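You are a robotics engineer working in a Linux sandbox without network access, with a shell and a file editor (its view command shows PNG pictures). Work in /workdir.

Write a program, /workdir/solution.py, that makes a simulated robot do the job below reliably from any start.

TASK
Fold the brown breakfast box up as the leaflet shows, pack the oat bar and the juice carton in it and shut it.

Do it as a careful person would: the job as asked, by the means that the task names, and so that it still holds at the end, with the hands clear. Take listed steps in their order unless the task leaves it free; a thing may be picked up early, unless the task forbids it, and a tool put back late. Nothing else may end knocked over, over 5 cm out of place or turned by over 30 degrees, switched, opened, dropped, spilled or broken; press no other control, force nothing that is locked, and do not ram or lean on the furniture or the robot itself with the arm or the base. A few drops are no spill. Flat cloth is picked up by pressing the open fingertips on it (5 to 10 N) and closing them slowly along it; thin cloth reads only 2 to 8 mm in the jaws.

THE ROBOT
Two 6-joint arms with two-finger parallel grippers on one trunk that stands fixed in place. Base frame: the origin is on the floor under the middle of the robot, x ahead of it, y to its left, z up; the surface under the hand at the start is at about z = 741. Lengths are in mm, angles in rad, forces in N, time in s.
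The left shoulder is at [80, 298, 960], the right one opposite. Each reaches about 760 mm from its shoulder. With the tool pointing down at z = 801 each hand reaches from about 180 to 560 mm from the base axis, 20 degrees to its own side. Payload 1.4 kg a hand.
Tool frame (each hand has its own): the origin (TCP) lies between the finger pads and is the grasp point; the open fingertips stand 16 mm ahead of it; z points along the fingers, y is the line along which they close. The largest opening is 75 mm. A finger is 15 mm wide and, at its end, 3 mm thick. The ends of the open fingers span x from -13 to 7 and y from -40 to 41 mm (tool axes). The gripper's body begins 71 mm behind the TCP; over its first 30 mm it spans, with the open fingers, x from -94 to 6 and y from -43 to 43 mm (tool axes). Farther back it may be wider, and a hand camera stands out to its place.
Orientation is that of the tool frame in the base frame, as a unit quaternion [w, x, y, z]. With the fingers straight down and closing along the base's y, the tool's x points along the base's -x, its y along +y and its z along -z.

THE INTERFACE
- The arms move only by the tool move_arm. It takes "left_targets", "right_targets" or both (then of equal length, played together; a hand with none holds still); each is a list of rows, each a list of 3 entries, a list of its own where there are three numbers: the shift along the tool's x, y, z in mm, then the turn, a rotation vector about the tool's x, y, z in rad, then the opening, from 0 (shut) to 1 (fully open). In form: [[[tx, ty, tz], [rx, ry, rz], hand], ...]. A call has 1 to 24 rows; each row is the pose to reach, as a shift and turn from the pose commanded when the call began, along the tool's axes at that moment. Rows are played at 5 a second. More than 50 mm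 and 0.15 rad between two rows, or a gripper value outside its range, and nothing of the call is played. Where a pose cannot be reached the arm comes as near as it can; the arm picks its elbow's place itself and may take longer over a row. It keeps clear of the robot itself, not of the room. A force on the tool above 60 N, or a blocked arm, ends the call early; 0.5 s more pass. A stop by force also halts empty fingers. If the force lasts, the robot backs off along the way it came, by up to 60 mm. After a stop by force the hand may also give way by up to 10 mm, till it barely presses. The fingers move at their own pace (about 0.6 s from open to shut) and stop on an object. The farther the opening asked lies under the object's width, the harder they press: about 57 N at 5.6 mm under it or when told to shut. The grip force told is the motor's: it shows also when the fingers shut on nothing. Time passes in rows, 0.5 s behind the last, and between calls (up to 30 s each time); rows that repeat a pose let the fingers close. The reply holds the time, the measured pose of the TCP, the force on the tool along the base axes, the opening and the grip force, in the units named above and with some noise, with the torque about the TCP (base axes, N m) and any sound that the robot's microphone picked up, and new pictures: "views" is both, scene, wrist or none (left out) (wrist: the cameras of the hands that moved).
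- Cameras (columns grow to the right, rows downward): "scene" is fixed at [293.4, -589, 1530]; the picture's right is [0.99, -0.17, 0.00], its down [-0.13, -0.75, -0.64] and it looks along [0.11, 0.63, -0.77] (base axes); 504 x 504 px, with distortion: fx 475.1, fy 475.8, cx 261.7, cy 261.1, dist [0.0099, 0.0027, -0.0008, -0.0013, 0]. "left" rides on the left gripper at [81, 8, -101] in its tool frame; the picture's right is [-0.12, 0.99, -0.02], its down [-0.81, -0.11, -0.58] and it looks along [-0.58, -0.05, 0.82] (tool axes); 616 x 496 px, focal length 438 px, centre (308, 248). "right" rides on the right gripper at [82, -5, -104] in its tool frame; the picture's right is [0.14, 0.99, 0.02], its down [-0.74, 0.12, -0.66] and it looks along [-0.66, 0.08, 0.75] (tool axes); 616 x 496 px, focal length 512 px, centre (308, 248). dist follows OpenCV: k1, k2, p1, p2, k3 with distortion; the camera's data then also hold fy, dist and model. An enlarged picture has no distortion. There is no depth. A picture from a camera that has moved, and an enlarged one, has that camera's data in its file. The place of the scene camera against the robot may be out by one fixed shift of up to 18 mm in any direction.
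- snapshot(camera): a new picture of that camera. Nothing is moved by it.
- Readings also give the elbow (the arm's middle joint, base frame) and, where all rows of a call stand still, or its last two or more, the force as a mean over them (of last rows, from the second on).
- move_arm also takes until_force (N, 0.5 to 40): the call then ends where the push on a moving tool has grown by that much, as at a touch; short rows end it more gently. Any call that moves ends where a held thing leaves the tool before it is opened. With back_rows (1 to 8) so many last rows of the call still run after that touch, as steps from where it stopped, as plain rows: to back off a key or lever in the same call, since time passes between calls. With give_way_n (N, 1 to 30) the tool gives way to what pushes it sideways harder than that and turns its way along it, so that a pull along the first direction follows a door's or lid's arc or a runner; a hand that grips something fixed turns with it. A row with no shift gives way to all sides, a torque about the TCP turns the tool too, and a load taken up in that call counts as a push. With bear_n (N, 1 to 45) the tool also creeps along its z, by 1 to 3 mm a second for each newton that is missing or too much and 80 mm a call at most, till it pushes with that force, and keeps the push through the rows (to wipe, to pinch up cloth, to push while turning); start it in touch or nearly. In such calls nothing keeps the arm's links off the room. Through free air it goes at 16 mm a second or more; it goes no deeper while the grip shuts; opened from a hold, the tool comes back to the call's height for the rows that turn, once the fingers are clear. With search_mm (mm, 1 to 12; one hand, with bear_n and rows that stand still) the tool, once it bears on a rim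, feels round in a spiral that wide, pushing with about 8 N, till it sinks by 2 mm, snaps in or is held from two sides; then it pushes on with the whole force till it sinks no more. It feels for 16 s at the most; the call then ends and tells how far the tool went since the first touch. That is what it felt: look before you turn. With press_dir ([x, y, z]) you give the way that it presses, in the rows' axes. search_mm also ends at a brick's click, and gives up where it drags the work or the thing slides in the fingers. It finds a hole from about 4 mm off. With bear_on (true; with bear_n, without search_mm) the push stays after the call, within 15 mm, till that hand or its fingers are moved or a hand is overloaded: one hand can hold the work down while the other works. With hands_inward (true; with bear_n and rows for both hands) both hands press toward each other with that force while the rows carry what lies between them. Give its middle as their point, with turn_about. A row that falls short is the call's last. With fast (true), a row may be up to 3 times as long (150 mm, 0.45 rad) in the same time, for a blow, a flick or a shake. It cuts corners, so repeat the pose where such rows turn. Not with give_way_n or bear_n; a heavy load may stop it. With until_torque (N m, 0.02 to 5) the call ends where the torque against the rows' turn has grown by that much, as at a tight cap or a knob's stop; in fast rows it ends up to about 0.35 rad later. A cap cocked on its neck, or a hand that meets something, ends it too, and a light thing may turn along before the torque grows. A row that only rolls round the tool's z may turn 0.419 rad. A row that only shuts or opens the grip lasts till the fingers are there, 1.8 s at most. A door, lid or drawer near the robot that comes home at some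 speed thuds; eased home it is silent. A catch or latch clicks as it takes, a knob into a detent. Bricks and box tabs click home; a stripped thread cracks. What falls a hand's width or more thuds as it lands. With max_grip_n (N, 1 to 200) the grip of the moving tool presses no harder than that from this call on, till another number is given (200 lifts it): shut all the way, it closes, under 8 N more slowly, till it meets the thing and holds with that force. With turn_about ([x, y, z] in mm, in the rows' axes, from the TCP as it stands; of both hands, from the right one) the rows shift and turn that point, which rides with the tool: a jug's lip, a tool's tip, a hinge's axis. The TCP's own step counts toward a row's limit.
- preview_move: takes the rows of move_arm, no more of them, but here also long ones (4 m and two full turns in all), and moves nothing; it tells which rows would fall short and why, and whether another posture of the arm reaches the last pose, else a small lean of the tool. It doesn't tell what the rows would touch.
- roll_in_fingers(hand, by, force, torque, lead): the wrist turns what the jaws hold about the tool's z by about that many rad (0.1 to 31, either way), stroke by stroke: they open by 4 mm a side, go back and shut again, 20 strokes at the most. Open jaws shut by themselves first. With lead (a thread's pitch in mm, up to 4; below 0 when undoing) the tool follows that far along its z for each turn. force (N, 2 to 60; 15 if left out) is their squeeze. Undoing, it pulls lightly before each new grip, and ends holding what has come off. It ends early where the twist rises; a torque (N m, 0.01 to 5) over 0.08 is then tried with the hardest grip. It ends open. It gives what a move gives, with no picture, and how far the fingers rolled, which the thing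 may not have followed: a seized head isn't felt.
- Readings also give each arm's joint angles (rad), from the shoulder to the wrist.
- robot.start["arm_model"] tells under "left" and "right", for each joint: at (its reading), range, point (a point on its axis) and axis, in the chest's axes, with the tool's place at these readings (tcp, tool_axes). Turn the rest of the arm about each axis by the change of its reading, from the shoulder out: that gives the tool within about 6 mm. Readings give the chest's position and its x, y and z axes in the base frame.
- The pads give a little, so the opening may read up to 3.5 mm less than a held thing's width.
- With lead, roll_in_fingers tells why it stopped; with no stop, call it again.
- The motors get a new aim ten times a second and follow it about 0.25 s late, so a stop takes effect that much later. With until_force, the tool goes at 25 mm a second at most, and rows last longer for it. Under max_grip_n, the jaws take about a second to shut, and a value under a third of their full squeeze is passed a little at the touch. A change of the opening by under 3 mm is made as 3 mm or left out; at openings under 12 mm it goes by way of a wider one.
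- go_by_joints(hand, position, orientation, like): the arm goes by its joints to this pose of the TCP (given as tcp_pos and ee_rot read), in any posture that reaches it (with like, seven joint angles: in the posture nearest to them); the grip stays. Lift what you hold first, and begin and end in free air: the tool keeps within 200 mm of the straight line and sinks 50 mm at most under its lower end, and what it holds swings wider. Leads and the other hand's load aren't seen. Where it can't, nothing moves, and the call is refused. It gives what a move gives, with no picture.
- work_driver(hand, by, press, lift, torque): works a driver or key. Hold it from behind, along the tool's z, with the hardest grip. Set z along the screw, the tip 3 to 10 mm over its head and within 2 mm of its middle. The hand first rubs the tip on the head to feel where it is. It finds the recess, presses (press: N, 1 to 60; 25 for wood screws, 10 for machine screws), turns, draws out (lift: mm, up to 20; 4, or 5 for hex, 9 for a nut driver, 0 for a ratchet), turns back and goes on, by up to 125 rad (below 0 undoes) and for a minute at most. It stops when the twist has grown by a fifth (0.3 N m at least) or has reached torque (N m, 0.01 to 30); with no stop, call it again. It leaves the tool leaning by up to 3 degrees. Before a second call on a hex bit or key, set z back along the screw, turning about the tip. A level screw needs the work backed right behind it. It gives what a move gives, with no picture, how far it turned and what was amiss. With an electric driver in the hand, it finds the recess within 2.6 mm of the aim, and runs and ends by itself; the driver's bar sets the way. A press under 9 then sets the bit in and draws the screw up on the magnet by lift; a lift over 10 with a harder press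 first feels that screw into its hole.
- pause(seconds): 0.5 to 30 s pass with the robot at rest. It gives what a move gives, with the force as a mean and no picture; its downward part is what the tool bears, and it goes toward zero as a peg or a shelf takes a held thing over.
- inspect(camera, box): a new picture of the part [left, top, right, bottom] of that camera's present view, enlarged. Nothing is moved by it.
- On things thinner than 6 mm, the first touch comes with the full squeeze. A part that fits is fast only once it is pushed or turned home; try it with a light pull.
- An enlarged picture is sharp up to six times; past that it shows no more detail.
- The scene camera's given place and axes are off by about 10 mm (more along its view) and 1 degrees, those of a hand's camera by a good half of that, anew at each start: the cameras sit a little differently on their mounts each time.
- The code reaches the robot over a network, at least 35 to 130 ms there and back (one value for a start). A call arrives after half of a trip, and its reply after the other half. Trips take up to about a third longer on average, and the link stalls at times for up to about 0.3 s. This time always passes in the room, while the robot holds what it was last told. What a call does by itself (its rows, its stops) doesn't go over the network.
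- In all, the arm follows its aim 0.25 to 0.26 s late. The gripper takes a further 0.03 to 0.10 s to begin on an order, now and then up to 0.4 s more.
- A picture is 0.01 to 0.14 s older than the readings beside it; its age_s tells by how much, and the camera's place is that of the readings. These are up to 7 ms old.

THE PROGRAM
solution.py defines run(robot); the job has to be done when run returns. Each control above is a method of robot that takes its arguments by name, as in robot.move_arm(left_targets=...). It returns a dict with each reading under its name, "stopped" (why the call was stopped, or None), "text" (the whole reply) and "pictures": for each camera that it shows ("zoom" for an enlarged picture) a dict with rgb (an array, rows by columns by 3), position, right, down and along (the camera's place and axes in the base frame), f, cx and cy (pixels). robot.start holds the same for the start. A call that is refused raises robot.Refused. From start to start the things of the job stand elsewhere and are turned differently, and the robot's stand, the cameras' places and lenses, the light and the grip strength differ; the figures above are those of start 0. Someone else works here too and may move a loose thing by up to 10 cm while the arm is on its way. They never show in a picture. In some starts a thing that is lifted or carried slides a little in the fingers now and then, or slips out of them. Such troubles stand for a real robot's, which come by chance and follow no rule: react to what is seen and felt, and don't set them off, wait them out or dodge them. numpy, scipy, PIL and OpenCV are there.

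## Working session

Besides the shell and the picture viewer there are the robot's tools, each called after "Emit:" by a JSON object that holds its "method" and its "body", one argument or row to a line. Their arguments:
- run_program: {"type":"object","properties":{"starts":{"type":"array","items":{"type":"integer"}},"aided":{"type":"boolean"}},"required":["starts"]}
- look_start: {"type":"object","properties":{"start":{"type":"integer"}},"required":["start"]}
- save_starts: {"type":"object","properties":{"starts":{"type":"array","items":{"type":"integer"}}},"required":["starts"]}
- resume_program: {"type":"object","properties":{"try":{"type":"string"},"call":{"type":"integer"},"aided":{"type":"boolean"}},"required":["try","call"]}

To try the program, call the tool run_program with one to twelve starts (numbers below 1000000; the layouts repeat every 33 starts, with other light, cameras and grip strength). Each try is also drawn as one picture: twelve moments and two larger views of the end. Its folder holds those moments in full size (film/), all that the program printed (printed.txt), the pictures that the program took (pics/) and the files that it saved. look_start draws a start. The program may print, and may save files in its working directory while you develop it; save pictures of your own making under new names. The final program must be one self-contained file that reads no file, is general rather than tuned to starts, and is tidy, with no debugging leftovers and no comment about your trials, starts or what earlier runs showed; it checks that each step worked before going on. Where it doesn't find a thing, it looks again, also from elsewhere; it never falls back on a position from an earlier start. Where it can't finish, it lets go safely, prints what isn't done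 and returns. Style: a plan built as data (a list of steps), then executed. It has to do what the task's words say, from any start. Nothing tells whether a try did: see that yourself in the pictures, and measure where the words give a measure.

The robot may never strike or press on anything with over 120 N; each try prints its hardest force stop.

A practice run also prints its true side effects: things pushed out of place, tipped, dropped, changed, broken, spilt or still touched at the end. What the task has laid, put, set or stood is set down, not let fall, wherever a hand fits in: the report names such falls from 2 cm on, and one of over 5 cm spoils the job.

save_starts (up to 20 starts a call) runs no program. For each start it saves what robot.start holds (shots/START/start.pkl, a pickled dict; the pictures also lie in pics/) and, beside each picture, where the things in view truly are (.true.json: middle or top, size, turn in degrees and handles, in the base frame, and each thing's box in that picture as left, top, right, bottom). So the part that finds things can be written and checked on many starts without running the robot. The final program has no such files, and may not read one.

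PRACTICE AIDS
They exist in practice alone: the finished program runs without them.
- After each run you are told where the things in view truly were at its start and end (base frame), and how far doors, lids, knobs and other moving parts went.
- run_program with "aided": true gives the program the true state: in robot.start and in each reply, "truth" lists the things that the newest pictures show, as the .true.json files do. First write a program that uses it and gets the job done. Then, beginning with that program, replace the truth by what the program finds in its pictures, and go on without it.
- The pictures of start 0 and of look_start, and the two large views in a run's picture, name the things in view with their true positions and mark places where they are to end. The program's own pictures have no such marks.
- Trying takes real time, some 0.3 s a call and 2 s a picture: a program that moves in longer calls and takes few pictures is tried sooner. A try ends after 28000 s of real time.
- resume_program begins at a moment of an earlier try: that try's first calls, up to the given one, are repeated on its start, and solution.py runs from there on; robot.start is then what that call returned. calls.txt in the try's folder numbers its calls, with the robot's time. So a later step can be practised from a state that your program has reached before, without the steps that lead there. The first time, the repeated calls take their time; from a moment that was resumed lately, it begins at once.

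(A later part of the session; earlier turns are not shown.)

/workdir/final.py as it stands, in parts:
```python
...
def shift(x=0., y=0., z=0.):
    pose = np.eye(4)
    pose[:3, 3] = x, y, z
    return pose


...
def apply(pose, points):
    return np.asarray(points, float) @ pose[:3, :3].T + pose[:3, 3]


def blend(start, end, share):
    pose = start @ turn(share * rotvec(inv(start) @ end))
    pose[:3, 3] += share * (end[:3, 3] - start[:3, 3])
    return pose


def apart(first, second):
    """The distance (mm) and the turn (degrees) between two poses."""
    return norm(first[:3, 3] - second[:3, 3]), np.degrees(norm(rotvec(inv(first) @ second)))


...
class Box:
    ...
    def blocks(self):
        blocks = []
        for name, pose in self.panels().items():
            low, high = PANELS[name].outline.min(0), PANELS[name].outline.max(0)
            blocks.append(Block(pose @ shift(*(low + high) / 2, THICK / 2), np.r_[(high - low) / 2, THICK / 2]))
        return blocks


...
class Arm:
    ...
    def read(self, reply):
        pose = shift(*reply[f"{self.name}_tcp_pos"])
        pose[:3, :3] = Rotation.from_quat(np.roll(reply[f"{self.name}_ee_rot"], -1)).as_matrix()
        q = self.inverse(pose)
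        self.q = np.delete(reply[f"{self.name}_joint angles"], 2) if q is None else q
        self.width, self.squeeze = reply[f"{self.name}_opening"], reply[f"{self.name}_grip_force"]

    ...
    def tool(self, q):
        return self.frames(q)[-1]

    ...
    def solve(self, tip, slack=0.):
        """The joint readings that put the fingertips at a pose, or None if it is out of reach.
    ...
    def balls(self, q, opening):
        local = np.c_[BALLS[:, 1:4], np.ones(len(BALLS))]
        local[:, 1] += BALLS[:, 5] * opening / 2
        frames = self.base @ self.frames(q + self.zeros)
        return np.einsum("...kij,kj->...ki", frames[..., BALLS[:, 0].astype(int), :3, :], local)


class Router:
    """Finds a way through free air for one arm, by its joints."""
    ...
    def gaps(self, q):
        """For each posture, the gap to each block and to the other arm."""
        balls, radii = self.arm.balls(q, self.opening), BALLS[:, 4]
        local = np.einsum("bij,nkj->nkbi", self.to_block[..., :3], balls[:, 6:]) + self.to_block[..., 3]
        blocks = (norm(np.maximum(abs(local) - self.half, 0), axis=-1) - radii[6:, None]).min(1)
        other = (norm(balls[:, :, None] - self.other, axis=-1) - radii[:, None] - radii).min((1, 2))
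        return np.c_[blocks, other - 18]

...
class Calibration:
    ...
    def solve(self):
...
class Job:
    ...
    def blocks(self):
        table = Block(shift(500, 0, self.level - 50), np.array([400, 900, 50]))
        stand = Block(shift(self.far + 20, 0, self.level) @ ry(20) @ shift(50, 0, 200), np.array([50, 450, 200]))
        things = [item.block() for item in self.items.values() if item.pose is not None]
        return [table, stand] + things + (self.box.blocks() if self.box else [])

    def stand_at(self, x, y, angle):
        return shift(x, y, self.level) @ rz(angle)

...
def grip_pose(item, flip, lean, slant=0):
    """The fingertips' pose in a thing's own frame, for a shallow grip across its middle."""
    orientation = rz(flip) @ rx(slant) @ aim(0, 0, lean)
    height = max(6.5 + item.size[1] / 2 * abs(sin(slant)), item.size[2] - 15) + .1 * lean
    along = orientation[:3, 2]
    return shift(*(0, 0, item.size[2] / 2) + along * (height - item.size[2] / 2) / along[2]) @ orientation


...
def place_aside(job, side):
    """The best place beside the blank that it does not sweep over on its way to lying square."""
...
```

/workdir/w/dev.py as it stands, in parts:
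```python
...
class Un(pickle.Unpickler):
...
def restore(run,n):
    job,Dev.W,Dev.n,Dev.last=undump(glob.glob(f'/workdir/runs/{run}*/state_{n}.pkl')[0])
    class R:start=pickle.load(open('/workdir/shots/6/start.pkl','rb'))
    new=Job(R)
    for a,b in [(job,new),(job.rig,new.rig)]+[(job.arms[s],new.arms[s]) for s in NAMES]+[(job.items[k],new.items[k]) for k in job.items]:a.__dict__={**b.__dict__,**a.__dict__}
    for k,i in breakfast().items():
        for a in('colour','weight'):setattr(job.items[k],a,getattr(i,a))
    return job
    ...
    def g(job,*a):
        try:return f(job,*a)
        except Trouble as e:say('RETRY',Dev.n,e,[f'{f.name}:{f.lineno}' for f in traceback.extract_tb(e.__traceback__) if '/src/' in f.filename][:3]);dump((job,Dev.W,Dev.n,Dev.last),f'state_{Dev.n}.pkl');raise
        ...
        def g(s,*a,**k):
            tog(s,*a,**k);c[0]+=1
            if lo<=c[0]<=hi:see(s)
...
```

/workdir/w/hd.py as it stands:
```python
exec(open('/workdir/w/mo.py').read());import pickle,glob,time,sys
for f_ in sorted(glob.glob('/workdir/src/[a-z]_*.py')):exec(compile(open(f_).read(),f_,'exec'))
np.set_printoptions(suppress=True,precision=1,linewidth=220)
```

```bash
cd /workdir && ls runs/183_start20 | head -20 && tail -30 runs/183_start20/calls.txt | cut -c1-300 && cat w/dev.py && cat w/lg
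```

```text
calls.txt
film
film.png
fit105.pkl
fit132.pkl
log.txt
m.png
o085_001.jpg
o105_002.jpg
o105_003.jpg
o105_004.jpg
o105_005.jpg
o110_006.jpg
o132_007.jpg
o132_008.jpg
o132_009.jpg
o132_010.jpg
o137_011.jpg
pics
printed.txt
111 243.6 s move_arm
112 243.7 s snapshot
113 245.2 s move_arm
114 246.2 s move_arm
115 247.0 s move_arm
116 248.3 s move_arm
117 249.7 s move_arm
118 250.5 s move_arm
119 251.7 s move_arm
120 252.5 s move_arm
121 257.9 s move_arm
122 258.6 s move_arm
123 259.6 s go_by_joints
124 264.5 s move_arm
125 269.1 s move_arm
126 269.1 s snapshot
127 272.3 s move_arm
128 272.4 s snapshot
129 275.5 s move_arm
130 275.6 s snapshot
131 279.0 s move_arm
132 279.0 s snapshot
133 283.1 s move_arm
134 283.1 s snapshot
135 288.5 s move_arm
136 289.3 s move_arm
137 289.3 s snapshot
138 293.7 s move_arm
139 293.8 s snapshot
140 295.2 s move_arm
# development harness: state persistence, truth comparison, montage
exec(open('/workdir/w/hd.py').read());import os,traceback
short=lambda n:''.join(w[0] for w in n.split()) if n not in('flap','lid') else n
class Dev:n=0;truth={};ims=[];fits=[];W=None;log=None;verbose=0;job=None;fresh=set()
def say(*a,loud=0):
    if Dev.log is None:Dev.log=open('log.txt','w')
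    print(*a,file=Dev.log,flush=True)
    if loud or Dev.verbose:print(*a)
_call=Rig.call
def call(s,control,**kw):
    r=_call(s,control,**kw);Dev.n+=1
    t=[l for l in r['text'].split('\n') if l and not l.startswith(('left_','right_','chest','time_s','taken')) and 'joints allow' not in l and 'cy of its own' not in l]
    if t or r['stopped']:say('   !!',Dev.n,str(t)[:150].replace('; the commanded pose is now the measured one',''))
    if r.get('truth'):
        if control!='snapshot' or Dev.moved:Dev.truth={}
        Dev.truth.update({t['name'].replace('brown breakfast box','').strip().replace('tuck flap','flap').replace('lid wing','wing'):t for t in r['truth']})
    Dev.moved=control!='snapshot'
    return r
Rig.call=call;Dev.moved=1
def true_box():
    T=Dev.truth
    if '' not in T:return None
    t=T[''];Q=[(complex(*p),complex(*T[n]['pivot'][:2])) for n,p in(('front wall',(0,-66.5)),('back wall',(0,66.5)),('left outer wall',(-108.3,0)),('right outer wall',(108.3,0))) if n in T]+[(0,complex(*t['centre'][:2]))]
    a,c=np.array(Q).T;z=((c-c.mean())*np.conj(a-a.mean())).sum()+3300*np.exp(1j*np.radians(t['yaw']));z/=abs(z);o=c.mean()-z*a.mean()
    return shift(o.real,o.imag,t['centre'][2]-1.5)@rz(np.degrees(np.angle(z)))
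def addim(im,label=''):
    im=im[::-1,::-1].copy();cv2.putText(im,f'{Dev.n} {label}',(4,34),0,1.2,(255,255,0),3);Dev.ims.append(im);cv2.imwrite(f'o{Dev.n:03}_{len(Dev.ims):03}.jpg',im[...,::-1])
def flush():
    cv2.imwrite('/workdir/w/m.png',np.zeros((8,8),'uint8'))
    if Dev.ims:
        n=len(Dev.ims)
        for f in('m.png','/workdir/w/m.png'):montage(Dev.ims,2 if n<5 else 3 if n<10 else 4 if n<21 else 5 if n<31 else 6,1100 if n<21 else 1300,f)
def report(box,was=None):
    o='';B=true_box()
    if was is not None:D=inv(was.pose)@box.pose;o+=f'moved {D[:3,3]} {heading(D):.1f} '
    if B is not None and Dev.W is not None:D=inv(Dev.W@B)@box.pose;o+=f"ERR {D[:3,3]} {heading(D):.1f}"+(f" t{Dev.truth['']['tilt']}" if Dev.truth['']['tilt'] else '')
    for n in CREASES:
        t=Dev.truth.get(n,{}).get('now');e=box.angles[n]
        if (t is not None and abs(t-e)>3.5) or (was is not None and abs(e-Dev.last.get(n,0))>4):o+=f" {short(n)}={e:.0f}"+('' if t is None else f'({t:.0f})');Dev.last[n]=e
    return o
Dev.last={}
_adopt=Job.adopt
def adopt(s,fit,*a,**k):
    say(f'   # {Dev.n} {fit.support():.2f}/{fit.agrees.sum()}',report(fit.box,s.box))
    for v in fit.views:addim(overlay(v,fit.box))
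    if Dev.keep:
        V=[copy.deepcopy(v) for v in fit.views]
        for v in V:v.raw=(v.raw-.5).clip(0,255).astype('uint8')
        dump((Dev.n,V,s.box,fit.box,Dev.truth,Dev.W,Dev.args),f'fit{Dev.n:03}.pkl')
    return _adopt(s,fit,*a,**k)
_refit=Job.refit
def refit(s,views,creases=None,loose=ON_TABLE):Dev.args=(creases,loose);return _refit(s,views,creases,loose)
Job.refit=refit;Dev.args=None
Job.adopt=adopt;Dev.keep=1
def peek(job,side,box=True):
    v=job.view(side);say(f'   o {Dev.n}',report(job.box));addim(overlay(v,job.box if box else None))
def angs(job,side,names=None):
    job.rig.call('snapshot',camera=NAMES[side]);n=NAMES[side][0]
    say('    ',*[f"{short(k)}={t['now']}" for k,t in sorted(Dev.truth.items()) if 'now' in t and short(k) in (names or ('bw','fw',n+'ow',n+'wt',n+'iw'))],*([] if true_box() is None else ['box at',(D:=inv(job.box.pose)@Dev.W@true_box())[:3,3],round(heading(D),1)]))
def scene(job,p=(0,0,60),half=100):
    c=job.rig.call('snapshot',camera='scene')['pictures']['scene'];d=apply(job.box.pose,p)-c['position'];z=d@c['along']
    u,v=np.clip(np.array([d@c['right'],d@c['down']])/z*c['f']+(c['cx'],c['cy']),half,504-half)
    im=job.rig.call('inspect',camera='scene',box=[int(u-half),int(v-half),int(u+half),int(v+half)])['pictures']['zoom']['rgb'];addim(cv2.resize(im[49:-49],(616,496))[::-1,::-1]);say(f'   s {Dev.n}',report(job.box))
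_measure=Item.measure
def measure(s,views,level,*a,**k):
    e=_measure(s,views,level,*a,**k);t=Dev.truth.get(s.name);o=''
    if t and Dev.W is not None and s.pose is not None:o=f"ERR {(s.block().pose[:3,3]-apply(Dev.W,t['centre']))} {wrap(heading(s.pose)-heading(Dev.W)-t['yaw']-90*(s.name[0]=='j'),180):.0f} true size {t['size']}"
    say(f'   i {Dev.n} {s.name} {e:.1f}',*([] if s.pose is None else [s.pose[:2,3],round(heading(s.pose)),s.size]),o)
    for v in views[-1:]:
        im=overlay(v,None)
        if s.pose is not None:cv2.polylines(im,[cv2.convexHull(v.project(apply(s.pose,s.CORNERS*s.size))[0].astype('int32'))],1,(255,0,255),2)
        if Dev.items:addim(im)
    return e
Item.measure=measure;Dev.items=1
_tog=Job.together
def together(s,paths,frame=None,**kw):
    _tog(s,paths,frame,**kw);F=inv(s.box.pose if frame is None else frame);o=[]
    for k in paths:
        a=s.arms[k];g,J=a.statics(a.q);fr=a.friction*(FRICTION+LOAD_FRICTION*abs(g));f=np.linalg.lstsq((J[:3]/STIFFNESS/fr).T,(a.command-a.q+a.sag*g/STIFFNESS)/fr-a.motion,rcond=None)[0]
        o.append(f"{a.name[0]} {(F@a.goal)[:3,3].round().astype(int)} e{(F@a.tip()-F@a.goal)[:3,3]} f{F[:3,:3]@f} w{a.width}"+(f' g{a.squeeze}' if a.width>25 and a.squeeze>1 else '')+(f" rot{np.degrees(rotvec(F@a.tip()@inv(F@a.goal)))}\n     q{a.q} lack{(a.lack()*1e3).round()} lead{((a.command-a.q)*1e3).round()} m{a.motion}\n" if Dev.joints else ''))
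    if Dev.moves:say(Dev.n,' | '.join(o))
Job.together=together;Dev.moves=1;Dev.joints=0
class Pk(pickle.Pickler):
    def persistent_id(s,o):
        if isinstance(o,type) and globals().get(o.__name__) is o and o.__name__ in('Job','Rig','Arm','Camera','View','Box','Item','Block','At'):return o.__name__
        if o is Dev.robot:return 'robot'
        if callable(o) and getattr(o,'__name__','')=='<lambda>':return 'lambda'
class Un(pickle.Unpickler):
    def persistent_load(s,k):return Dev.robot if k=='robot' else None if k=='lambda' else globals()[k]
Dev.robot=object()
def dump(o,f):Pk(open(f,'wb')).dump(o)
def undump(f):return Un(open(f,'rb')).load()
def mark(job,name):
    dump((job,Dev.W,Dev.n,Dev.last),f'state_{Dev.n}.pkl');say(f'== {Dev.n}: {name}')
def restore(run,n):
    job,Dev.W,Dev.n,Dev.last=undump(glob.glob(f'/workdir/runs/{run}*/state_{n}.pkl')[0])
    class R:start=pickle.load(open('/workdir/shots/6/start.pkl','rb'))
    new=Job(R)
    for a,b in [(job,new),(job.rig,new.rig)]+[(job.arms[s],new.arms[s]) for s in NAMES]+[(job.items[k],new.items[k]) for k in job.items]:a.__dict__={**b.__dict__,**a.__dict__}
    for k,i in breakfast().items():
        for a in('colour','weight'):setattr(job.items[k],a,getattr(i,a))
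    return job
def logged(f):
    def g(job,*a):
        try:return f(job,*a)
        except Trouble as e:say('RETRY',Dev.n,e,[f'{f.name}:{f.lineno}' for f in traceback.extract_tb(e.__traceback__) if '/src/' in f.filename][:3]);dump((job,Dev.W,Dev.n,Dev.last),f'state_{Dev.n}.pkl');raise
    return g
def develop(robot,first=0,last=99,resume=None,after=None,**opt):
    Dev.robot=robot
    for k,v in opt.items():setattr(Dev,k,v)
    job=restore(*resume) if resume else Job(robot);Dev.job=job;t=time.time()
    if 'before' in opt:opt['before'](job)
    try:
        for i,step in list(enumerate(PLAN))[first:last]:
            mark(job,f'{i} {step.title}');carry_out(job,step._replace(action=logged(step.action)))
            if i==0:
                T=[k for k in robot.start.get('truth',[]) if k['name'].startswith('brown')];Dev.truth={t['name'][20:]:t for t in T};B=true_box()
                if B is None:job.face(1,job.box.pose[:3,3]);job.view(1);B=true_box();job.rest(1)
                if B is not None:Dev.W=job.box.pose@inv(B)
                say('box',job.box.pose[:3,3],round(heading(job.box.pose)),'far',round(job.far))
                for a in job.arms.values():say(a.errors,a.friction,a.sag*100)
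        mark(job,'end')
        if after:after(job);mark(job,'end2')
        say(f'done {time.time()-t:.0f}s',loud=1)
    except Trouble as e:say('TROUBLE',Dev.n,e,[f'{f.name}:{f.lineno}' for f in traceback.extract_tb(e.__traceback__) if '/src/' in f.filename][:3],loud=1)
    except Exception:say(traceback.format_exc()[-900:],loud=1)
    dump((job,Dev.W,Dev.n,Dev.last),'state_last.pkl');flush()

def stepwise(lo,hi,see):
    "split the moves of calls lo..hi (counted unsplit) into single waypoints, calling see(job) after each"
    def f(job):
        go=Job.go;c=[0]
        def split(s,side,*path,**kw):
            c[0]+=1
            if not lo<=c[0]<=hi:return go(s,side,*path,**kw)
            for p in path:go(s,side,p,**kw);see(s)
        Job.go=split
    return f
_seen_in=Item.seen_in
_mid=Item.middle_in
def mid(s,box,view):
    p=_mid(s,box,view);t=Dev.truth.get(s.name);say(f'   mid {Dev.n} {s.name[0]}',p,*(['true',apply(inv(box.pose)@Dev.W,t['centre']),round(wrap(t['yaw']+heading(Dev.W)-heading(box.pose),90))] if t else []),'room',(91,51)-s.size[:2]/2)
    addim(overlay(view[0],box))
    return p
Item.middle_in=mid
def seen_in(s,box,view,*a):
    P=_seen_in(s,box,view,*a);say(f'   in {Dev.n} {s.name[0]} {len(P)}',*([P.min(0)[:2],P.max(0)[:2]] if len(P) else []))
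    if Dev.inside:addim(overlay(view,None))
    return P
Item.seen_in=seen_in;Dev.inside=0
def show(job,tag='',names=('bw','fw','low','liw','row','riw','rfe','lfe')):
    for s in NAMES:job.rig.call('snapshot',camera=NAMES[s])
    job.rig.call('snapshot',camera='scene')
    T=Dev.truth
    say(tag,'tilt',T.get('',{}).get('tilt'),*[f"{short(k)}={t.get('now')}/z{t['centre'][2]-job.level+Dev.W[2,3]:.0f}" for k,t in sorted(T.items()) if short(k) in names])
def after_each(see,lo=1,hi=99):
    def f(job):
        tog=Job.together;c=[0]
        def g(s,*a,**k):
            tog(s,*a,**k);c[0]+=1
            if lo<=c[0]<=hi:see(s)
        Job.together=g
    return f
_approach=Job.approach
def approach(s,side,pose,opening):
    v=Job.view;got=[]
    def view(j,k):got.append(v(j,k));return got[-1]
    Job.view=view
    try:_approach(s,side,pose,opening)
    finally:
        Job.view=v
        if got:
            V=copy.deepcopy(got[0]);V.raw=(V.raw-.5).clip(0,255).astype('uint8');who=traceback.extract_stack()[-2].name
            dump((who,side,V,s.box,s.level),f'near{Dev.n:03}.pkl');say('   near',Dev.n,who,side,round((c:=Cover(got,s.level)).score(b:=c.search(s.box))-c.score(s.box)),round(apart(b.pose,s.box.pose)[0]))
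Job.approach=approach
def tab(job,side):
    n=NAMES[side];job.rig.call('snapshot',camera=n);T=Dev.truth
    if not all(k in T for k in side_parts(side)[:3]):job.rig.call('snapshot',camera='scene');job.rig.call('snapshot',camera=NAMES[-side])
    A=[T.get(k,{}).get('now') for k in side_parts(side)[:3]]
    say('      tab',A,'' if None in A else apply(swung('right inner wall',*A),(253.3,35,1.5))[::2].round(1),'ears',[T.get(k,{}).get('now') for k in side_parts(side)[3:]],'fw/bw',[T.get(k,{}).get('now') for k in('front wall','back wall')],'g',job.arms[side].squeeze)
def inbox(job,tag=''):
    for c in('left','scene','right'):job.rig.call('snapshot',camera=c)
    T=Dev.truth;B=true_box()
    say('    ',tag,'tilt',T.get('',{}).get('tilt'),*([] if B is None else [B[:3,3],round(heading(B),1)]+[f"{n[0]} {apply(inv(B),T[n]['centre'])}" for n in job.items if n in T]),*[f"{short(k)} z{T[k]['centre'][2]}" for k in('left wall top','right wall top','front wall','back wall') if k in T])
#!/bin/bash
n=$(ls /workdir/runs | tail -1 | cut -c1-3)
for f in /workdir/runs/${RUN:-$n}*/log.txt; do echo $f | cut -d/ -f4; grep -v '^\[' $f | sed -n "/${1:-.}/,${2:+/$2/}$([ -z "$2" ] && echo '$')p" | sed -E 's/ +/ /g; s/\[ /[/g; s/ [rl](wt|iw)=(89|9[01])\([89][0-9]\)//g' | cut -c1-170; done
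```

```bash
cd /workdir && cat src/f_job.py src/z_plan.py
```

```text
# ----------------------------------------------------------------------------------- the job

ON_TABLE = (8, 8, 1, .3, .3, 2)  # how far a box that stands on the table may be off


class Job:
    """The robot, what it knows of the things, and the moves and looks that the steps are made of."""

    def __init__(self, robot):
        self.rig = Rig(robot)
        self.arms = self.rig.arms
        self.cameras = {side: Camera(arm, robot.start["pictures"][arm.name]) for side, arm in self.arms.items()}
        self.items = breakfast()
        self.box = None
        self.holder = None  # the side whose hand holds the box
        self.anchor = None  # the pose in which that hand has the box standing on the table
        self.wary = True  # whether a step is begun anew on a mere doubt
        self.level = 755.  # the table is no higher than this, till it has been seen
        self.near, self.far = 300., 640.  # between these the table is known to be there, and free of the leaflet's stand

    def blocks(self):
        table = Block(shift(500, 0, self.level - 50), np.array([400, 900, 50]))
        stand = Block(shift(self.far + 20, 0, self.level) @ ry(20) @ shift(50, 0, 200), np.array([50, 450, 200]))
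        things = [item.block() for item in self.items.values() if item.pose is not None]
        return [table, stand] + things + (self.box.blocks() if self.box else [])

    def stand_at(self, x, y, angle):
        return shift(x, y, self.level) @ rz(angle)

    def bearing(self, side, point):
        """The direction from a point to an arm's shoulder."""
        x, y = self.arms[side].shoulder[:2] - point[:2]
        return np.degrees(np.arctan2(y, x))

    def fly(self, side, pose, opening=None):
        self.rig.travel(self.arms[side], pose, self.blocks(), opening)

    def reach(self, side, pose, opening=None):
        """Goes through free air to a pose in the box frame."""
        self.fly(side, self.box.pose @ pose, opening)

    def approach(self, side, pose, opening):
        """The same for a box that no hand holds. Makes sure that it has not been moved meanwhile."""
        self.reach(side, pose, opening)
        if self.wary and Cover([self.view(side)], self.level).shows_moved(self.box):
            raise Trouble("the box is no longer where it was")

    def rest(self, side):
        self.fly(side, shift(290, -390 * side, 950) @ aim(180), FULL)

    def go(self, side, *path, **options):
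        """Goes straight through waypoints in the box frame."""
        self.together({side: path}, **options)

    def together(self, paths, frame=None, **options):
        frame = self.box.pose if frame is None else frame
        self.rig.move({self.arms[side]: path for side, path in paths.items()}, frame, **options)

    def miss(self, side):
        """Where a hand is, from its goal, along the box's axes."""
        arm = self.arms[side]
        return (arm.tip() - arm.goal)[:3, 3] @ self.box.pose[:3, :3]

    def pinch(self, *sides):
        """Shuts the fingers on card."""
        self.together({side: [At(opening=0)] for side in sides}, dwell=3, max_grip_n=200)
        self.check_pinch(*sides)

    def check_pinch(self, *sides):
        for side in sides:
            if self.arms[side].width < 1.3:
                raise Trouble(f"the {NAMES[side]} hand does not hold the card")

    def let_go(self, side, opening=25, back=70):
        """Unloads a hand, opens it and draws it back along its fingers."""
        self.go(side, At(), At(opening=opening), dwell=2)
        if self.holder == side:
            self.holder = None
        self.go(side, self.arms[side].goal @ shift(z=-back), frame=BASE, speed=80, max_grip_n=200)

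    def held(self):
        """The holding hand's pose in the box frame."""
        return inv(self.box.pose) @ self.anchor

    def keeping(self, push):
        """The waypoint in which the holding hand presses the box down, as if on the middle of its floor."""
        return At(self.held(), None, -push * Z, -.09 * push * self.holder * Y)

    def reseat(self):
        """Loosens the holding hand for a moment, so that a box that has slid in it stands flat again."""
        side, arm = self.holder, self.arms[self.holder]
        self.go(side, At(self.held(), force=-2 * Z), At(), At(), At(opening=arm.width + 13), speed=40, dwell=2)
        self.rig.settle(arm)
        self.pinch(side)
        self.go(side, At(force=-2 * Z))

    def view(self, side):
        name = NAMES[side]
        picture = self.rig.call("snapshot", camera=name)["pictures"][name]
        return View(self.cameras[side], picture, self.arms[-side])

    def face(self, side, point, swing=0, lean_toward=0, lean=0, distance=300):
        """Aims a camera at a point, from as near to the given way as the arm can.

        The swing and the lean's direction count from the bearing of the shoulder.
        """
        arm, bearing = self.arms[side], self.bearing(side, point)
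        router = Router(arm, self.arms[-side], self.blocks(), FULL)
        for ease, more in ((1, 0), (.85, 0), (.85, 10), (.6, 10), (.6, -15), (.4, 20), (0, 25), (0, 40)):
            orientation = aim(bearing + side * swing * ease, bearing + side * lean_toward * ease, lean + more)
            pose = self.cameras[side].tip_to_see(point, orientation, distance)
            q = arm.solve(pose)
            if q is not None and q[1] > -.4 and .45 < q[2] < 2.8 and router.gaps(q[None]).min() > 25:
                self.fly(side, pose, FULL)
                return True
        return False

    def look(self, side, point, creases=None, loose=ON_TABLE, **ways):
        """Finds the box anew, aiming a camera at a point of it. `creases` tells how far each may be off."""
        return self.refit(self.views_of(side, point, **ways), creases, loose)

    def refit(self, views, creases=None, loose=ON_TABLE):
        """Fits the box as it is believed to be, and tries other angles for the creases that are in doubt."""
        def merit(fit):
            surprise = sum(abs(fit.box.angles[name] - self.box.angles[name]) / spread for name, spread in creases.items())
            sunk = max(0, self.level - 5 - min(block.pose[2, 3] for block in fit.box.blocks()))
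            return cover.score(fit.box) + .15 * fit.agrees.sum() - .3 * (~fit.agrees).sum() - surprise - 20 * sunk

        creases, cover = creases or {}, Cover(views, self.level)
        fit = Fit(self.box, views, loose, creases)
        if fit.support() < .6:
            fit = max(fit, Fit(cover.search(self.box), views, loose, creases), key=merit)
        for name, spread in creases.items():
            if spread > 3 and (fit.support(name) < .8 or fit.doubt(name) > 3):
                starts = [Box(fit.box.pose, {**fit.box.angles, name: self.box.angles[name] + step * spread})
                          for step in (-4.5, -3, -1.5, 1.5, 3, 4.5)]
                fit = max(fit, *(Fit(start, views, loose, creases) for start in starts), key=merit)
        return self.adopt(fit)

    def adopt(self, fit):
        if fit.support() < .5:
            raise Trouble("the box does not look as expected")
        self.box.pose = fit.box.pose
        self.box.angles.update(fit.box.angles)
        return fit

    def free_sides(self):
        return [side for side in NAMES if side != self.holder]

    def free_hands(self, keep=None):
        """Takes the hands, but for the one to keep, off whatever they touch."""
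        for side, arm in self.arms.items():
            arm.halt()
            if side == keep and 1.3 < arm.width < 11:
                self.go(side, At(opening=0, force=-Z))
            elif self.box and arm.goal[2, 3] < self.level + 280:
                for back in (60, 25, 0):
                    with suppress(Trouble):
                        self.let_go(side, min(arm.width + 14, FULL), back)
                        break

    def recover(self, creases):
        """Gets ready to try a step again: frees the hands and sees how the box and some creases stand."""
        self.free_hands(self.holder)
        for side in self.free_sides():
            self.rest(side)
        if self.holder:
            self.reseat()
        if self.box:
            middles = [block.pose[:3, 3] for name, block in zip(PANELS, Box(BASE, self.box.angles).blocks()) if name in creases]
            views = [view for side in self.free_sides()
                     for view in self.views_of(side, np.mean([(40 * side, 0, 40), *middles], 0))]
            self.refit(views, dict.fromkeys(creases, 15), (15, 15, 1, .5, .5, 5))

    def views_of(self, side, point, ways=((0, 0, 15), (55, 20, 15))):
        """Views of a point of the box from several ways."""
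        return [self.view(side) for way in ways if self.face(side, apply(self.box.pose, point), *way)] or [self.view(side)]


# ---------------------------------------------------------------------------------- the plan

# `creases` names those that may stand at any angle when the step has gone wrong.
Step = namedtuple("Step", "title action arguments creases", defaults=((), ()))

PLAN = [
    Step("find the things and calibrate", learn_the_place),
    Step("put the oat bar aside", put_aside, ["oat bar"]),
    Step("put the juice carton aside", put_aside, ["juice carton"]),
    Step("square the blank", square_blank),
    Step("lay the oat bar ready", put_aside, ["oat bar"]),
    Step("lay the juice carton ready", put_aside, ["juice carton"]),
    Step("raise the back wall", raise_back_wall, [], ["back wall", "right back ear"]),
    Step("hold the back wall upright", hold_back_wall, [], ["back wall"]),
    Step("raise the front wall", raise_front_wall, [], ["front wall", "right front ear"]),
    Step("crease the front wall", crease_front_wall, [], ["front wall"]),
    Step("fold the right back ear in", fold_ear, [1, 1], ["right back ear"]),
    Step("fold the right front ear in", fold_ear, [1, -1], ["right front ear"]),
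    Step("roll the right side wall over its ears", close_side_wall, [1], side_parts(1)),
    Step("take the box by its right wall", hold_side_wall, [1, 425, 0, -90]),
    Step("fold the left back ear in", fold_ear, [-1, 1], ["left back ear"]),
    Step("fold the left front ear in", fold_ear, [-1, -1], ["left front ear"]),
    Step("roll the left side wall over its ears", close_side_wall, [-1], side_parts(-1)),
    Step("pack the oat bar", pack, ["oat bar", 22, 14]),
    Step("push the oat bar to the back", push_back, ["oat bar"]),
    Step("pack the juice carton", pack, ["juice carton", -17, -4]),
    Step("keep the juice carton off the walls", clear_walls, ["juice carton"]),
    Step("fold the tuck flap", fold_flap, [], ["flap"]),
    Step("set the box down", set_box_down),
    Step("fold the wings into the box", fold_wings, [], ["lid", "right wing", "left wing"]),
    Step("tuck the flap in", tuck_flap, [], ["lid", "flap"]),
    Step("press the lid shut", press_lid, [], ["lid"]),
]
TRIES = 3


def carry_out(job, step):
    for attempt in range(1, TRIES + 1):
        job.wary = attempt < TRIES
        try:
            if attempt > 1:
                job.recover(step.creases)
            return step.action(job, *step.arguments)
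        except Trouble as trouble:
            print(f"Could not {step.title} (attempt {attempt}): {trouble}.")
    raise Trouble(f"could not {step.title}")


def run(robot):
    job = Job(robot)
    for number, step in enumerate(PLAN):
        try:
            carry_out(job, step)
        except Trouble:
            print("Not done: " + "; ".join(rest.title for rest in PLAN[number:]) + ".")
            job.free_hands()
            break
    else:
        print("The box is folded, packed and shut.")
    for side in NAMES:
        with suppress(Trouble):
            job.rest(side)
```

```bash
cd /workdir && RUN=183_start20 w/lg '== .*: 1 ' | head -60; grep -n '!!' runs/183_start20/log.txt | cut -c1-400; ls runs/183_start20/*.pkl; echo; RUN=183_start31 w/lg '== .*: 3 ' | head -40; ls runs/183_start31/state*
```

```text
183_start20
== 80: 1 put the oat bar aside
 i 85 oat bar 0.5 [258.7 453.6] 58 [111.4 38.1 17.8] ERR [0.3 -0.1 0.4] -0 true size [115.0, 40.0, 17.0]
88 l [0 0 8] e[-2.5 -1.5 -0.3] f[0.7 0.4 -1.5] w62.0
 !! 90 ["left hand out of reach, approached as far as the arm can: row 1 (row 1: the arm would meet the robot's body; short by 6.0 mm and 0.017 rad)"]
RETRY 90 a pose was out of reach ['put_aside:184', 'take:109', 'settle:379']
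91 r [504 -145 218] e[0.4 0.4 -0.2] f[-0.1 0. 0.1] w74.9
92 r [294 -390 1009] e[2.5 -0.9 4.4] f[-0.4 -0. -1.9] w74.9
93 l [-338 -65 7] e[-2.7 2.7 4.6] f[-0.1 0.4 -4.7] w74.9
94 l [251 441 797] e[0.1 5.4 5.1] f[0.7 -0.6 -5. ] w74.9
 # 105 0.92/916 moved [-0.2 -0.1 0.3] -0.0 ERR [-0.2 -0.1 0.3] -0.0
 i 110 oat bar 0.4 [258.5 453.4] 58 [111.1 38. 17.8] ERR [0. -0.3 0.4] -1 true size [115.0, 40.0, 17.0]
113 l [0 0 8] e[-3.5 -2.8 0.1] f[1.1 0.4 -3.3] w62.0
 !! 115 ["left hand out of reach, approached as far as the arm can: row 1 (row 1: the arm would meet the robot's body; short by 6.0 mm and 0.017 rad)"]
RETRY 115 a pose was out of reach ['put_aside:184', 'take:109', 'settle:379']
116 r [137 7 167] e[-1.5 1. 1.9] f[-0. 0.2 -1.1] w74.9
117 r [389 -21 957] e[2.5 2.6 2.4] f[-0.5 -0.4 -0.2] w74.9
 !! 118 ["left hand out of reach, approached as far as the arm can: row 1 (row 1: the arm would meet the robot's body; short by 6.0 mm and 0.017 rad)"]
 !! 119 ["left hand out of reach, approached as far as the arm can: row 1 (row 1: the arm would meet the robot's body; short by 4.0 mm and 0.017 rad)"]
 !! 120 ["left hand out of reach, approached as far as the arm can: row 1 (row 1: the arm would meet the robot's body; short by 4.0 mm and 0.017 rad)"]
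 # 132 0.92/914 moved [-0. 0. 0.1] -0.0 ERR [-0.2 -0.1 0.4] -0.0
 i 137 oat bar 0.5 [258.7 453.4] 58 [111.2 38.1 17.8] ERR [0.3 -0.2 0.4] -0 true size [115.0, 40.0, 17.0]
 !! 140 ["left hand out of reach, approached as far as the arm can: row 4 (row 4: the arm would meet the robot's body; short by 4.0 mm and 0.0 rad)"]
RETRY 140 a pose was out of reach ['put_aside:184', 'take:108', 'go:55']
TROUBLE 140 could not put the oat bar aside ['carry_out:48']
8:   !! 90 ["left hand out of reach, approached as far as the arm can: row 1 (row 1: the arm would meet the robot's body; short by 6.0 mm and 0.017 rad)"]
17:   !! 115 ["left hand out of reach, approached as far as the arm can: row 1 (row 1: the arm would meet the robot's body; short by 6.0 mm and 0.017 rad)"]
21:   !! 118 ["left hand out of reach, approached as far as the arm can: row 1 (row 1: the arm would meet the robot's body; short by 6.0 mm and 0.017 rad)"]
22:   !! 119 ["left hand out of reach, approached as far as the arm can: row 1 (row 1: the arm would meet the robot's body; short by 4.0 mm and 0.017 rad)"]
23:   !! 120 ["left hand out of reach, approached as far as the arm can: row 1 (row 1: the arm would meet the robot's body; short by 4.0 mm and 0.017 rad)"]
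26:   !! 140 ["left hand out of reach, approached as far as the arm can: row 4 (row 4: the arm would meet the robot's body; short by 4.0 mm and 0.0 rad)"]
runs/183_start20/fit105.pkl
runs/183_start20/fit132.pkl
runs/183_start20/state_0.pkl
runs/183_start20/state_115.pkl
runs/183_start20/state_140.pkl
runs/183_start20/state_80.pkl
runs/183_start20/state_90.pkl
runs/183_start20/state_last.pkl

183_start31
== 145: 3 square the blank
 # 149 0.63/317 moved [5.3 -9.2 -0. ] -0.5 ERR [5.5 -9.4 -0. ] -0.5
154 r [395 -63 776] e[5.4 -3.1 2.9] f[-0. 1. -2.3] w0.0 | l [485 231 776] e[1.6 -5.9 2.2] f[-0.3 0.5 3.4] w0.0
 # 158 0.82/428 moved [36.9 7.2 0. ] 27.4 ERR [0.6 0.5 -0. ] -0.2
163 r [262 -28 773] e[2.1 1.8 1.5] f[-0.2 -0.1 -0.4] w0.0 | l [607 284 773] e[3.4 0.6 4.9] f[-1.2 -0.5 2.4] w0.0
 # 167 0.87/419 moved [-2.1 50.2 -0. ] 8.0 ERR [0.5 -0.2 -0. ] -0.1
172 r [266 -42 773] e[6.7 -0.9 2.9] f[-1. 0.6 -1.7] w0.0 | l [651 224 773] e[2.9 2.2 3.5] f[-1.4 -0.5 1.8] w0.0
 # 176 0.83/403 moved [23.2 44.1 -0. ] 27.4 ERR [-0.5 0.2 -0. ] -0.0
181 r [346 -21 776] e[6.2 -1.5 2.9] f[-0.3 0.9 -2.4] w0.0 | l [431 291 776] e[1.4 -6.1 0.8] f[0.2 1.2 -0.4] w0.0
 # 185 0.85/411 moved [31.9 32.4 -0. ] 23.7 ERR [0.1 -0.1 -0. ] 0.0
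RETRY 189 the left arm cannot reach [660. 160. 745.] ['square_blank:241', 'together:59', 'move:336']
190 r [170 -49 28] e[-1.1 -2. -1. ] f[-0.4 -0.6 1.6] w14.0
191 r [495 -101 827] e[0.8 0.7 1.9] f[-0.4 -0.2 0.5] w14.0
192 l [-26 342 29] e[1.5 2.8 2.8] f[0.6 0.5 -1.5] w14.0
193 l [575 338 828] e[2.5 -0. 3.7] f[0.9 0.3 -1.8] w14.0
 # 204 0.81/950 moved [24.5 49.8 -0.3] 32.0 ERR [-0.1 0.3 -0.3] -0.0
 # 208 0.87/400 moved [1.4 0.1 0.3] -0.0 ERR [1.3 0.5 -0. ] -0.0
213 r [329 -22 776] e[7.2 -1.8 3. ] f[-0.6 1. -2.1] w0.0 | l [459 274 776] e[-0.5 -1. 1. ] f[0.7 0.6 -2.6] w0.0
 # 217 0.86/458 moved [27.4 36.2 0. ] 25.0 ERR [-0.1 -0.5 -0. ] -0.1
222 r [306 -115 773] e[4.6 -3. 0.2] f[-1. 0.8 -0.7] w0.0 | l [538 291 773] e[3. -1.5 1.5] f[-0.9 -0.2 2.1] w0.0
 # 226 0.84/446 moved [21.5 52.8 -0. ] 32.1 ERR [0.2 -0.2 -0. ] -0.0
231 r [356 -77 776] e[5. -1.6 2.3] f[0. 0.8 -2.4] w0.0 | l [477 257 776] e[-1. 5.7 3.6] f[1.3 -0.1 -5.2] w0.0
 # 235 0.87/505 moved [33.8 46. -0. ] 26.8 ERR [-0.1 -0.4 -0. ] -0.2
240 r [398 -187 773] e[2.6 3.3 0.5] f[-0.5 -0.7 1.3] w0.0 | l [557 270 773] e[3. -0.1 1.6] f[-1.6 -0.6 3.5] w0.0
 # 244 0.87/468 moved [10.9 46. -0. ] 27.3 ERR [0. 0.3 -0. ] -0.2
249 r [322 -77 776] e[5.6 -2.7 0.5] f[-2.1 0.2 1.6] w0.0 | l [499 230 776] e[-0.5 6.3 4.3] f[0.9 -0.4 -4. ] w0.0
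 # 253 0.88/537 moved [29.6 49.5 -0. ] 26.0 ERR [-0.5 0.4 -0. ] -0.4
259 r [341 -194 773] e[0.5 2.7 -0.6] f[-0.5 -0.6 1.2] w0.0 | l [582 225 773] e[5.4 -1.2 6. ] f[-1.7 -0.4 3.9] w0.0
 # 263 0.89/538 moved [17.2 58.3 -0. ] 28.6 ERR [-0.7 0.3 -0. ] -0.1
268 r [295 -77 776] e[5.3 -2.7 1.3] f[-0.8 0.7 -1.4] w0.0 | l [520 197 776] e[3.4 4.1 4.9] f[1.2 -0. -5.6] w0.0
 # 272 0.87/564 moved [35.2 56.7 -0. ] 25.6 ERR [-0.5 -0.2 -0. ] -0.2
278 r [309 -186 773] e[2.6 1.4 -0.1] f[-1.1 -0.4 1.8] w0.0 | l [600 176 773] e[3.9 -3.3 4.5] f[-0.3 0.2 0.6] w0.0
 # 282 0.87/573 moved [1.3 35.7 0. ] 16.5 ERR [-0.7 -0.1 0. ] -0.3
287 r [306 -206 776] e[2.2 -1.1 0.2] f[-1. 0.3 0.7] w0.0 | l [328 149 776] e[1.2 -6.2 0. ] f[0.4 0.5 1.8] w0.0
 # 291 0.86/525 moved [-6.3 66.3 0. ] 28.9 ERR [-0.8 -0. 0. ] -0.1
297 r [382 -230 773] e[2. 2.6 -0.9] f[-0.4 -0.4 0.7] w0.0 | l [416 185 773] e[2.4 -2. 1.8] f[-0.4 0.1 1.1] w0.0
 # 301 0.91/415 moved [-21.1 -8.9 0. ] -4.1 ERR [-0.5 0. 0. ] -0.3
== 301: end
done 624s
runs/183_start31/state_0.pkl
runs/183_start31/state_112.pkl
runs/183_start31/state_145.pkl
runs/183_start31/state_189.pkl
runs/183_start31/state_301.pkl
runs/183_start31/state_82.pkl
runs/183_start31/state_last.pkl
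```

```bash
cd /workdir && cat > w/t20.py <<'EOF'
exec(open('/workdir/w/dev.py').read())
for n in (90,115,140):
    job=restore('183_start20',n);a=job.arms[-1]
    R=Router(a,job.arms[1],job.blocks()[1:2],62)
    print(n,'q',a.q,'cmd',a.command,'gaps',R.gaps(a.q[None]),'tcp',a.tool(a.q)[:3,3], 'axes',a.tool(a.q)[:3,:3].T.round(2).tolist())
    B=a.balls(a.q,62);loc=apply(inv(TRUNK.pose),B);g=norm(np.maximum(abs(loc)-TRUNK.half,0),axis=1)-BALLS[:,4]
    for k in np.argsort(g)[:6]:print('   ',k,BALLS[k],B[k].round(),g[k].round(1))
job=restore('183_start20',90);item=job.items['oat bar'];side=-1
arm=job.arms[side];router = Router(arm, job.arms[-side], job.blocks()[1:2], FULL)
for flip, lean, slant in itertools.product((0, 180), (-22, -10, 5, 15, 22, 28, 35), (0, 7, -7, 14, -14, 21, -21)):
    grip, handy = grip_pose(item, flip, lean, slant), job.stand_at(440, -300 * side, 180 - flip)
    distance, angle = apart(item.pose, handy)
    goals = [(40, blend(item.pose, handy, 1 / max(1, distance / 110, angle / 60)))]
    goals += [(0, place_aside(job, side) @ rz(-flip))] * (abs(slant) < 10)
    for cost, goal in goals:
        places = [blend(item.pose, goal, share) for share in np.linspace(0, 1, 6)]
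        postures = [arm.solve(place @ grip @ shift(z=-back)) for place in places for back in (0, 50)]
        if all(q is not None and q[2] > .45 for q in postures):
            G=router.gaps(np.array(postures));room=G.min()
            c=cost+ 2 * abs(slant) + abs(lean - 12) / 3 + max(0, 20 - room)
            print(flip,lean,slant,cost,'room',G.min(0).round(),'cost',round(c),'q',postures[0].round(2))
EOF
python w/t20.py 2>&1 | head -90; grep -h "robot's body" runs/*/log.txt | wc -l; grep -l "robot's body" runs/*/log.txt | tr '\n' ' '
```

```text
90 q [-0.7  0.3  2.5  0.1  1.7  0.3] cmd [-0.7  0.3  2.5  0.1  1.7  0.3] gaps [[ 22.1 410.  538.3]] tcp [248.8 442.7 750.1] axes [[-0.53, -0.82, -0.21], [-0.84, 0.54, 0.01], [0.1, 0.18, -0.98]]
    23 [   6.   90.    0. -118.   17.    0.] [197. 353. 843.] 22.1
    22 [   6.   65.    0. -114.    8.    0.] [210. 375. 846.] 46.2
    21 [   6.   45.    0. -110.    8.    0.] [221. 392. 848.] 62.5
    20 [   6.   25.    0. -108.    9.    0.] [231. 409. 852.] 78.9
    19 [  6.  -8.  30. -86.  15.   0.] [225. 457. 840.] 102.8
    12 [   6.  -43.    0. -145.   33.    0.] [260. 456. 907.] 110.0
115 q [-0.6  0.3  2.5  0.1  1.7  0.3] cmd [-0.6  0.3  2.5  0.1  1.7  0.3] gaps [[ 24.8 407.  306.1]] tcp [252.7 444.1 750.2] axes [[-0.53, -0.82, -0.21], [-0.84, 0.54, 0.01], [0.11, 0.19, -0.98]]
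    23 [   6.   90.    0. -118.   17.    0.] [200. 354. 842.] 24.8
    22 [   6.   65.    0. -114.    8.    0.] [213. 376. 846.] 49.2
    21 [   6.   45.    0. -110.    8.    0.] [224. 393. 848.] 65.5
    20 [   6.   25.    0. -108.    9.    0.] [234. 410. 852.] 81.9
    19 [  6.  -8.  30. -86.  15.   0.] [229. 458. 840.] 105.6
    12 [   6.  -43.    0. -145.   33.    0.] [262. 456. 907.] 112.4
140 q [-0.6  0.3  2.5  0.2  1.7  0.3] cmd [-0.6  0.3  2.5  0.2  1.7  0.3] gaps [[ 18.9 415.9 307.3]] tcp [244.8 438.3 763.5] axes [[-0.53, -0.83, -0.19], [-0.84, 0.54, 0.02], [0.09, 0.17, -0.98]]
    23 [   6.   90.    0. -118.   17.    0.] [194. 350. 858.] 18.9
    22 [   6.   65.    0. -114.    8.    0.] [207. 371. 861.] 42.4
    21 [   6.   45.    0. -110.    8.    0.] [218. 389. 862.] 58.3
    20 [   6.   25.    0. -108.    9.    0.] [228. 406. 866.] 74.7
    19 [  6.  -8.  30. -86.  15.   0.] [222. 454. 853.] 98.4
    33 [  6.  -3.  10. -52.  12.   1.] [215. 463. 819.] 105.5
180 -22 0 40 room [ 90. 229. 552.] cost 51 q [-0.8  0.8  1.8  0.9  1.5  0.2]
180 -22 7 40 room [ 86. 240. 557.] cost 65 q [-0.8  0.8  1.8  0.9  1.4  0.1]
180 -22 -7 40 room [ 99. 217. 547.] cost 65 q [-0.7  0.8  1.8  1.   1.6  0.3]
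180 -22 14 40 room [ 85. 251. 562.] cost 79 q [-0.9  0.8  1.9  0.9  1.3  0.1]
180 -22 -14 40 room [110. 204. 543.] cost 79 q [-0.7  0.9  1.7  1.1  1.6  0.4]
180 -22 21 40 room [ 88. 263. 567.] cost 93 q [-0.9  0.8  1.9  0.9  1.2 -0.1]
180 -10 0 40 room [ 61. 262. 539.] cost 47 q [-0.7  0.6  2.   0.7  1.5  0.3]
180 -10 7 40 room [ 55. 274. 544.] cost 61 q [-0.8  0.6  2.1  0.7  1.4  0.2]
180 -10 -7 40 room [ 71. 251. 534.] cost 61 q [-0.7  0.7  2.   0.8  1.6  0.3]
180 -10 14 40 room [ 53. 287. 550.] cost 75 q [-0.9  0.6  2.1  0.6  1.3  0.1]
180 -10 -14 40 room [ 84. 238. 529.] cost 75 q [-0.6  0.7  1.9  0.8  1.7  0.4]
180 -10 21 40 room [ 55. 299. 557.] cost 89 q [-0.9  0.6  2.1  0.6  1.2  0. ]
180 -10 -21 40 room [ 97. 226. 524.] cost 89 q [-0.6  0.8  1.9  0.9  1.8  0.5]
180 5 0 40 room [ 34. 302. 524.] cost 42 q [-0.7  0.4  2.3  0.4  1.6  0.3]
180 5 0 0 room [ 34. 156. 529.] cost 2 q [-0.7  0.4  2.3  0.4  1.6  0.3]
180 5 7 40 room [ 24. 310. 528.] cost 56 q [-0.8  0.4  2.4  0.3  1.5  0.2]
180 5 7 0 room [ 24. 160. 536.] cost 16 q [-0.8  0.4  2.4  0.3  1.5  0.2]
180 5 -7 40 room [ 46. 295. 519.] cost 56 q [-0.6  0.5  2.3  0.4  1.7  0.4]
180 5 -7 0 room [ 46. 153. 522.] cost 16 q [-0.6  0.5  2.3  0.4  1.7  0.4]
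180 5 14 40 room [ 18. 318. 533.] cost 73 q [-0.8  0.4  2.4  0.3  1.3  0.2]
180 5 -14 40 room [ 59. 282. 515.] cost 70 q [-0.6  0.5  2.2  0.5  1.8  0.5]
180 5 21 40 room [ 18. 326. 539.] cost 86 q [-0.9  0.4  2.4  0.3  1.2  0.1]
180 5 -21 40 room [ 72. 267. 510.] cost 84 q [-0.5  0.6  2.1  0.6  1.9  0.5]
180 15 0 40 room [ 21. 319. 515.] cost 41 q [-0.7  0.3  2.5  0.1  1.6  0.3]
180 15 0 0 room [ 21. 181. 520.] cost 1 q [-0.7  0.3  2.5  0.1  1.6  0.3]
180 15 7 40 room [  8. 328. 518.] cost 67 q [-0.7  0.3  2.6  0.1  1.5  0.3]
180 15 7 0 room [  8. 186. 519.] cost 27 q [-0.7  0.3  2.6  0.1  1.5  0.3]
180 15 -7 40 room [ 34. 312. 512.] cost 55 q [-0.6  0.3  2.5  0.2  1.8  0.4]
180 15 -7 0 room [ 34. 178. 516.] cost 15 q [-0.6  0.3  2.5  0.2  1.8  0.4]
180 15 14 40 room [  1. 337. 520.] cost 88 q [-0.8  0.3  2.6  0.   1.4  0.2]
180 15 -14 40 room [ 45. 305. 508.] cost 69 q [-0.5  0.4  2.4  0.3  1.9  0.5]
180 15 21 40 room [ -3. 347. 523.] cost 106 q [-0.9  0.3  2.6 -0.   1.2  0.2]
180 15 -21 40 room [ 56. 298. 503.] cost 83 q [-0.4  0.5  2.3  0.4  2.   0.5]
180 22 0 40 room [  7. 331. 511.] cost 56 q [-0.6  0.3  2.6 -0.1  1.7  0.4]
180 22 0 0 room [  7. 195. 512.] cost 16 q [-0.6  0.3  2.6 -0.1  1.7  0.4]
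180 22 7 40 room [ -8. 341. 507.] cost 85 q [-0.7  0.2  2.7 -0.1  1.6  0.3]
180 22 7 0 room [ -8. 201. 507.] cost 45 q [-0.7  0.2  2.7 -0.1  1.6  0.3]
180 22 -7 40 room [ 21. 324. 508.] cost 57 q [-0.5  0.3  2.6  0.1  1.8  0.4]
180 22 -7 0 room [ 21. 192. 513.] cost 17 q [-0.5  0.3  2.6  0.1  1.8  0.4]
180 22 14 40 room [-15. 351. 502.] cost 107 q [-0.8  0.2  2.7 -0.2  1.4  0.3]
180 22 -14 40 room [ 35. 317. 504.] cost 71 q [-0.4  0.3  2.5  0.1  2.   0.5]
180 22 21 40 room [-17. 361. 505.] cost 122 q [-0.9  0.2  2.8 -0.2  1.3  0.2]
180 22 -21 40 room [ 45. 309. 500.] cost 85 q [-0.4  0.4  2.4  0.3  2.1  0.5]
180 28 0 40 room [  0. 342. 505.] cost 65 q [-0.6  0.2  2.7 -0.2  1.8  0.4]
180 28 0 0 room [  0. 207. 505.] cost 25 q [-0.6  0.2  2.7 -0.2  1.8  0.4]
180 28 7 40 room [-13. 352. 495.] cost 93 q [-0.7  0.2  2.8 -0.3  1.6  0.3]
180 28 7 0 room [-13. 213. 495.] cost 53 q [-0.7  0.2  2.8 -0.3  1.6  0.3]
180 28 -7 40 room [ 12. 335. 505.] cost 67 q [-0.5  0.2  2.7 -0.1  1.9  0.4]
180 28 -7 0 room [ 12. 205. 509.] cost 27 q [-0.5  0.2  2.7 -0.1  1.9  0.4]
180 28 14 40 room [-17. 363. 486.] cost 110 q [-0.8  0.2  2.8 -0.4  1.5  0.3]
180 28 -14 40 room [ 24. 327. 502.] cost 73 q [-0.4  0.3  2.6  0.   2.   0.5]
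180 28 21 40 room [-17. 370. 485.] cost 124 q [-0.9  0.2  2.9 -0.4  1.3  0.3]
180 28 -21 40 room [ 36. 320. 497.] cost 87 q [-0.3  0.3  2.5  0.1  2.1  0.5]
180 35 0 40 room [ -7. 355. 499.] cost 74 q [-0.5  0.2  2.9 -0.4  1.8  0.4]
180 35 0 0 room [ -7. 219. 499.] cost 34 q [-0.5  0.2  2.9 -0.4  1.8  0.4]
180 35 7 40 room [-17. 365. 487.] cost 99 q [-0.6  0.2  2.9 -0.5  1.7  0.4]
180 35 7 0 room [-17. 222. 487.] cost 59 q [-0.6  0.2  2.9 -0.5  1.7  0.4]
180 35 -7 40 room [  3. 348. 503.] cost 79 q [-0.4  0.2  2.8 -0.3  2.   0.4]
180 35 -7 0 room [  3. 220. 505.] cost 39 q [-0.4  0.2  2.8 -0.3  2.   0.4]
180 35 -14 40 room [ 13. 340. 500.] cost 83 q [-0.3  0.3  2.7 -0.2  2.1  0.5]
180 35 -21 40 room [ 23. 333. 495.] cost 90 q [-0.3  0.3  2.6 -0.   2.2  0.5]
31
runs/069_start1/log.txt runs/071_start6/log.txt runs/085_start2/log.txt runs/134_start48/log.txt runs/138_start48/log.txt runs/139_start48/log.txt runs/174_start106/log.txt runs/183_start20/log.txt 
```

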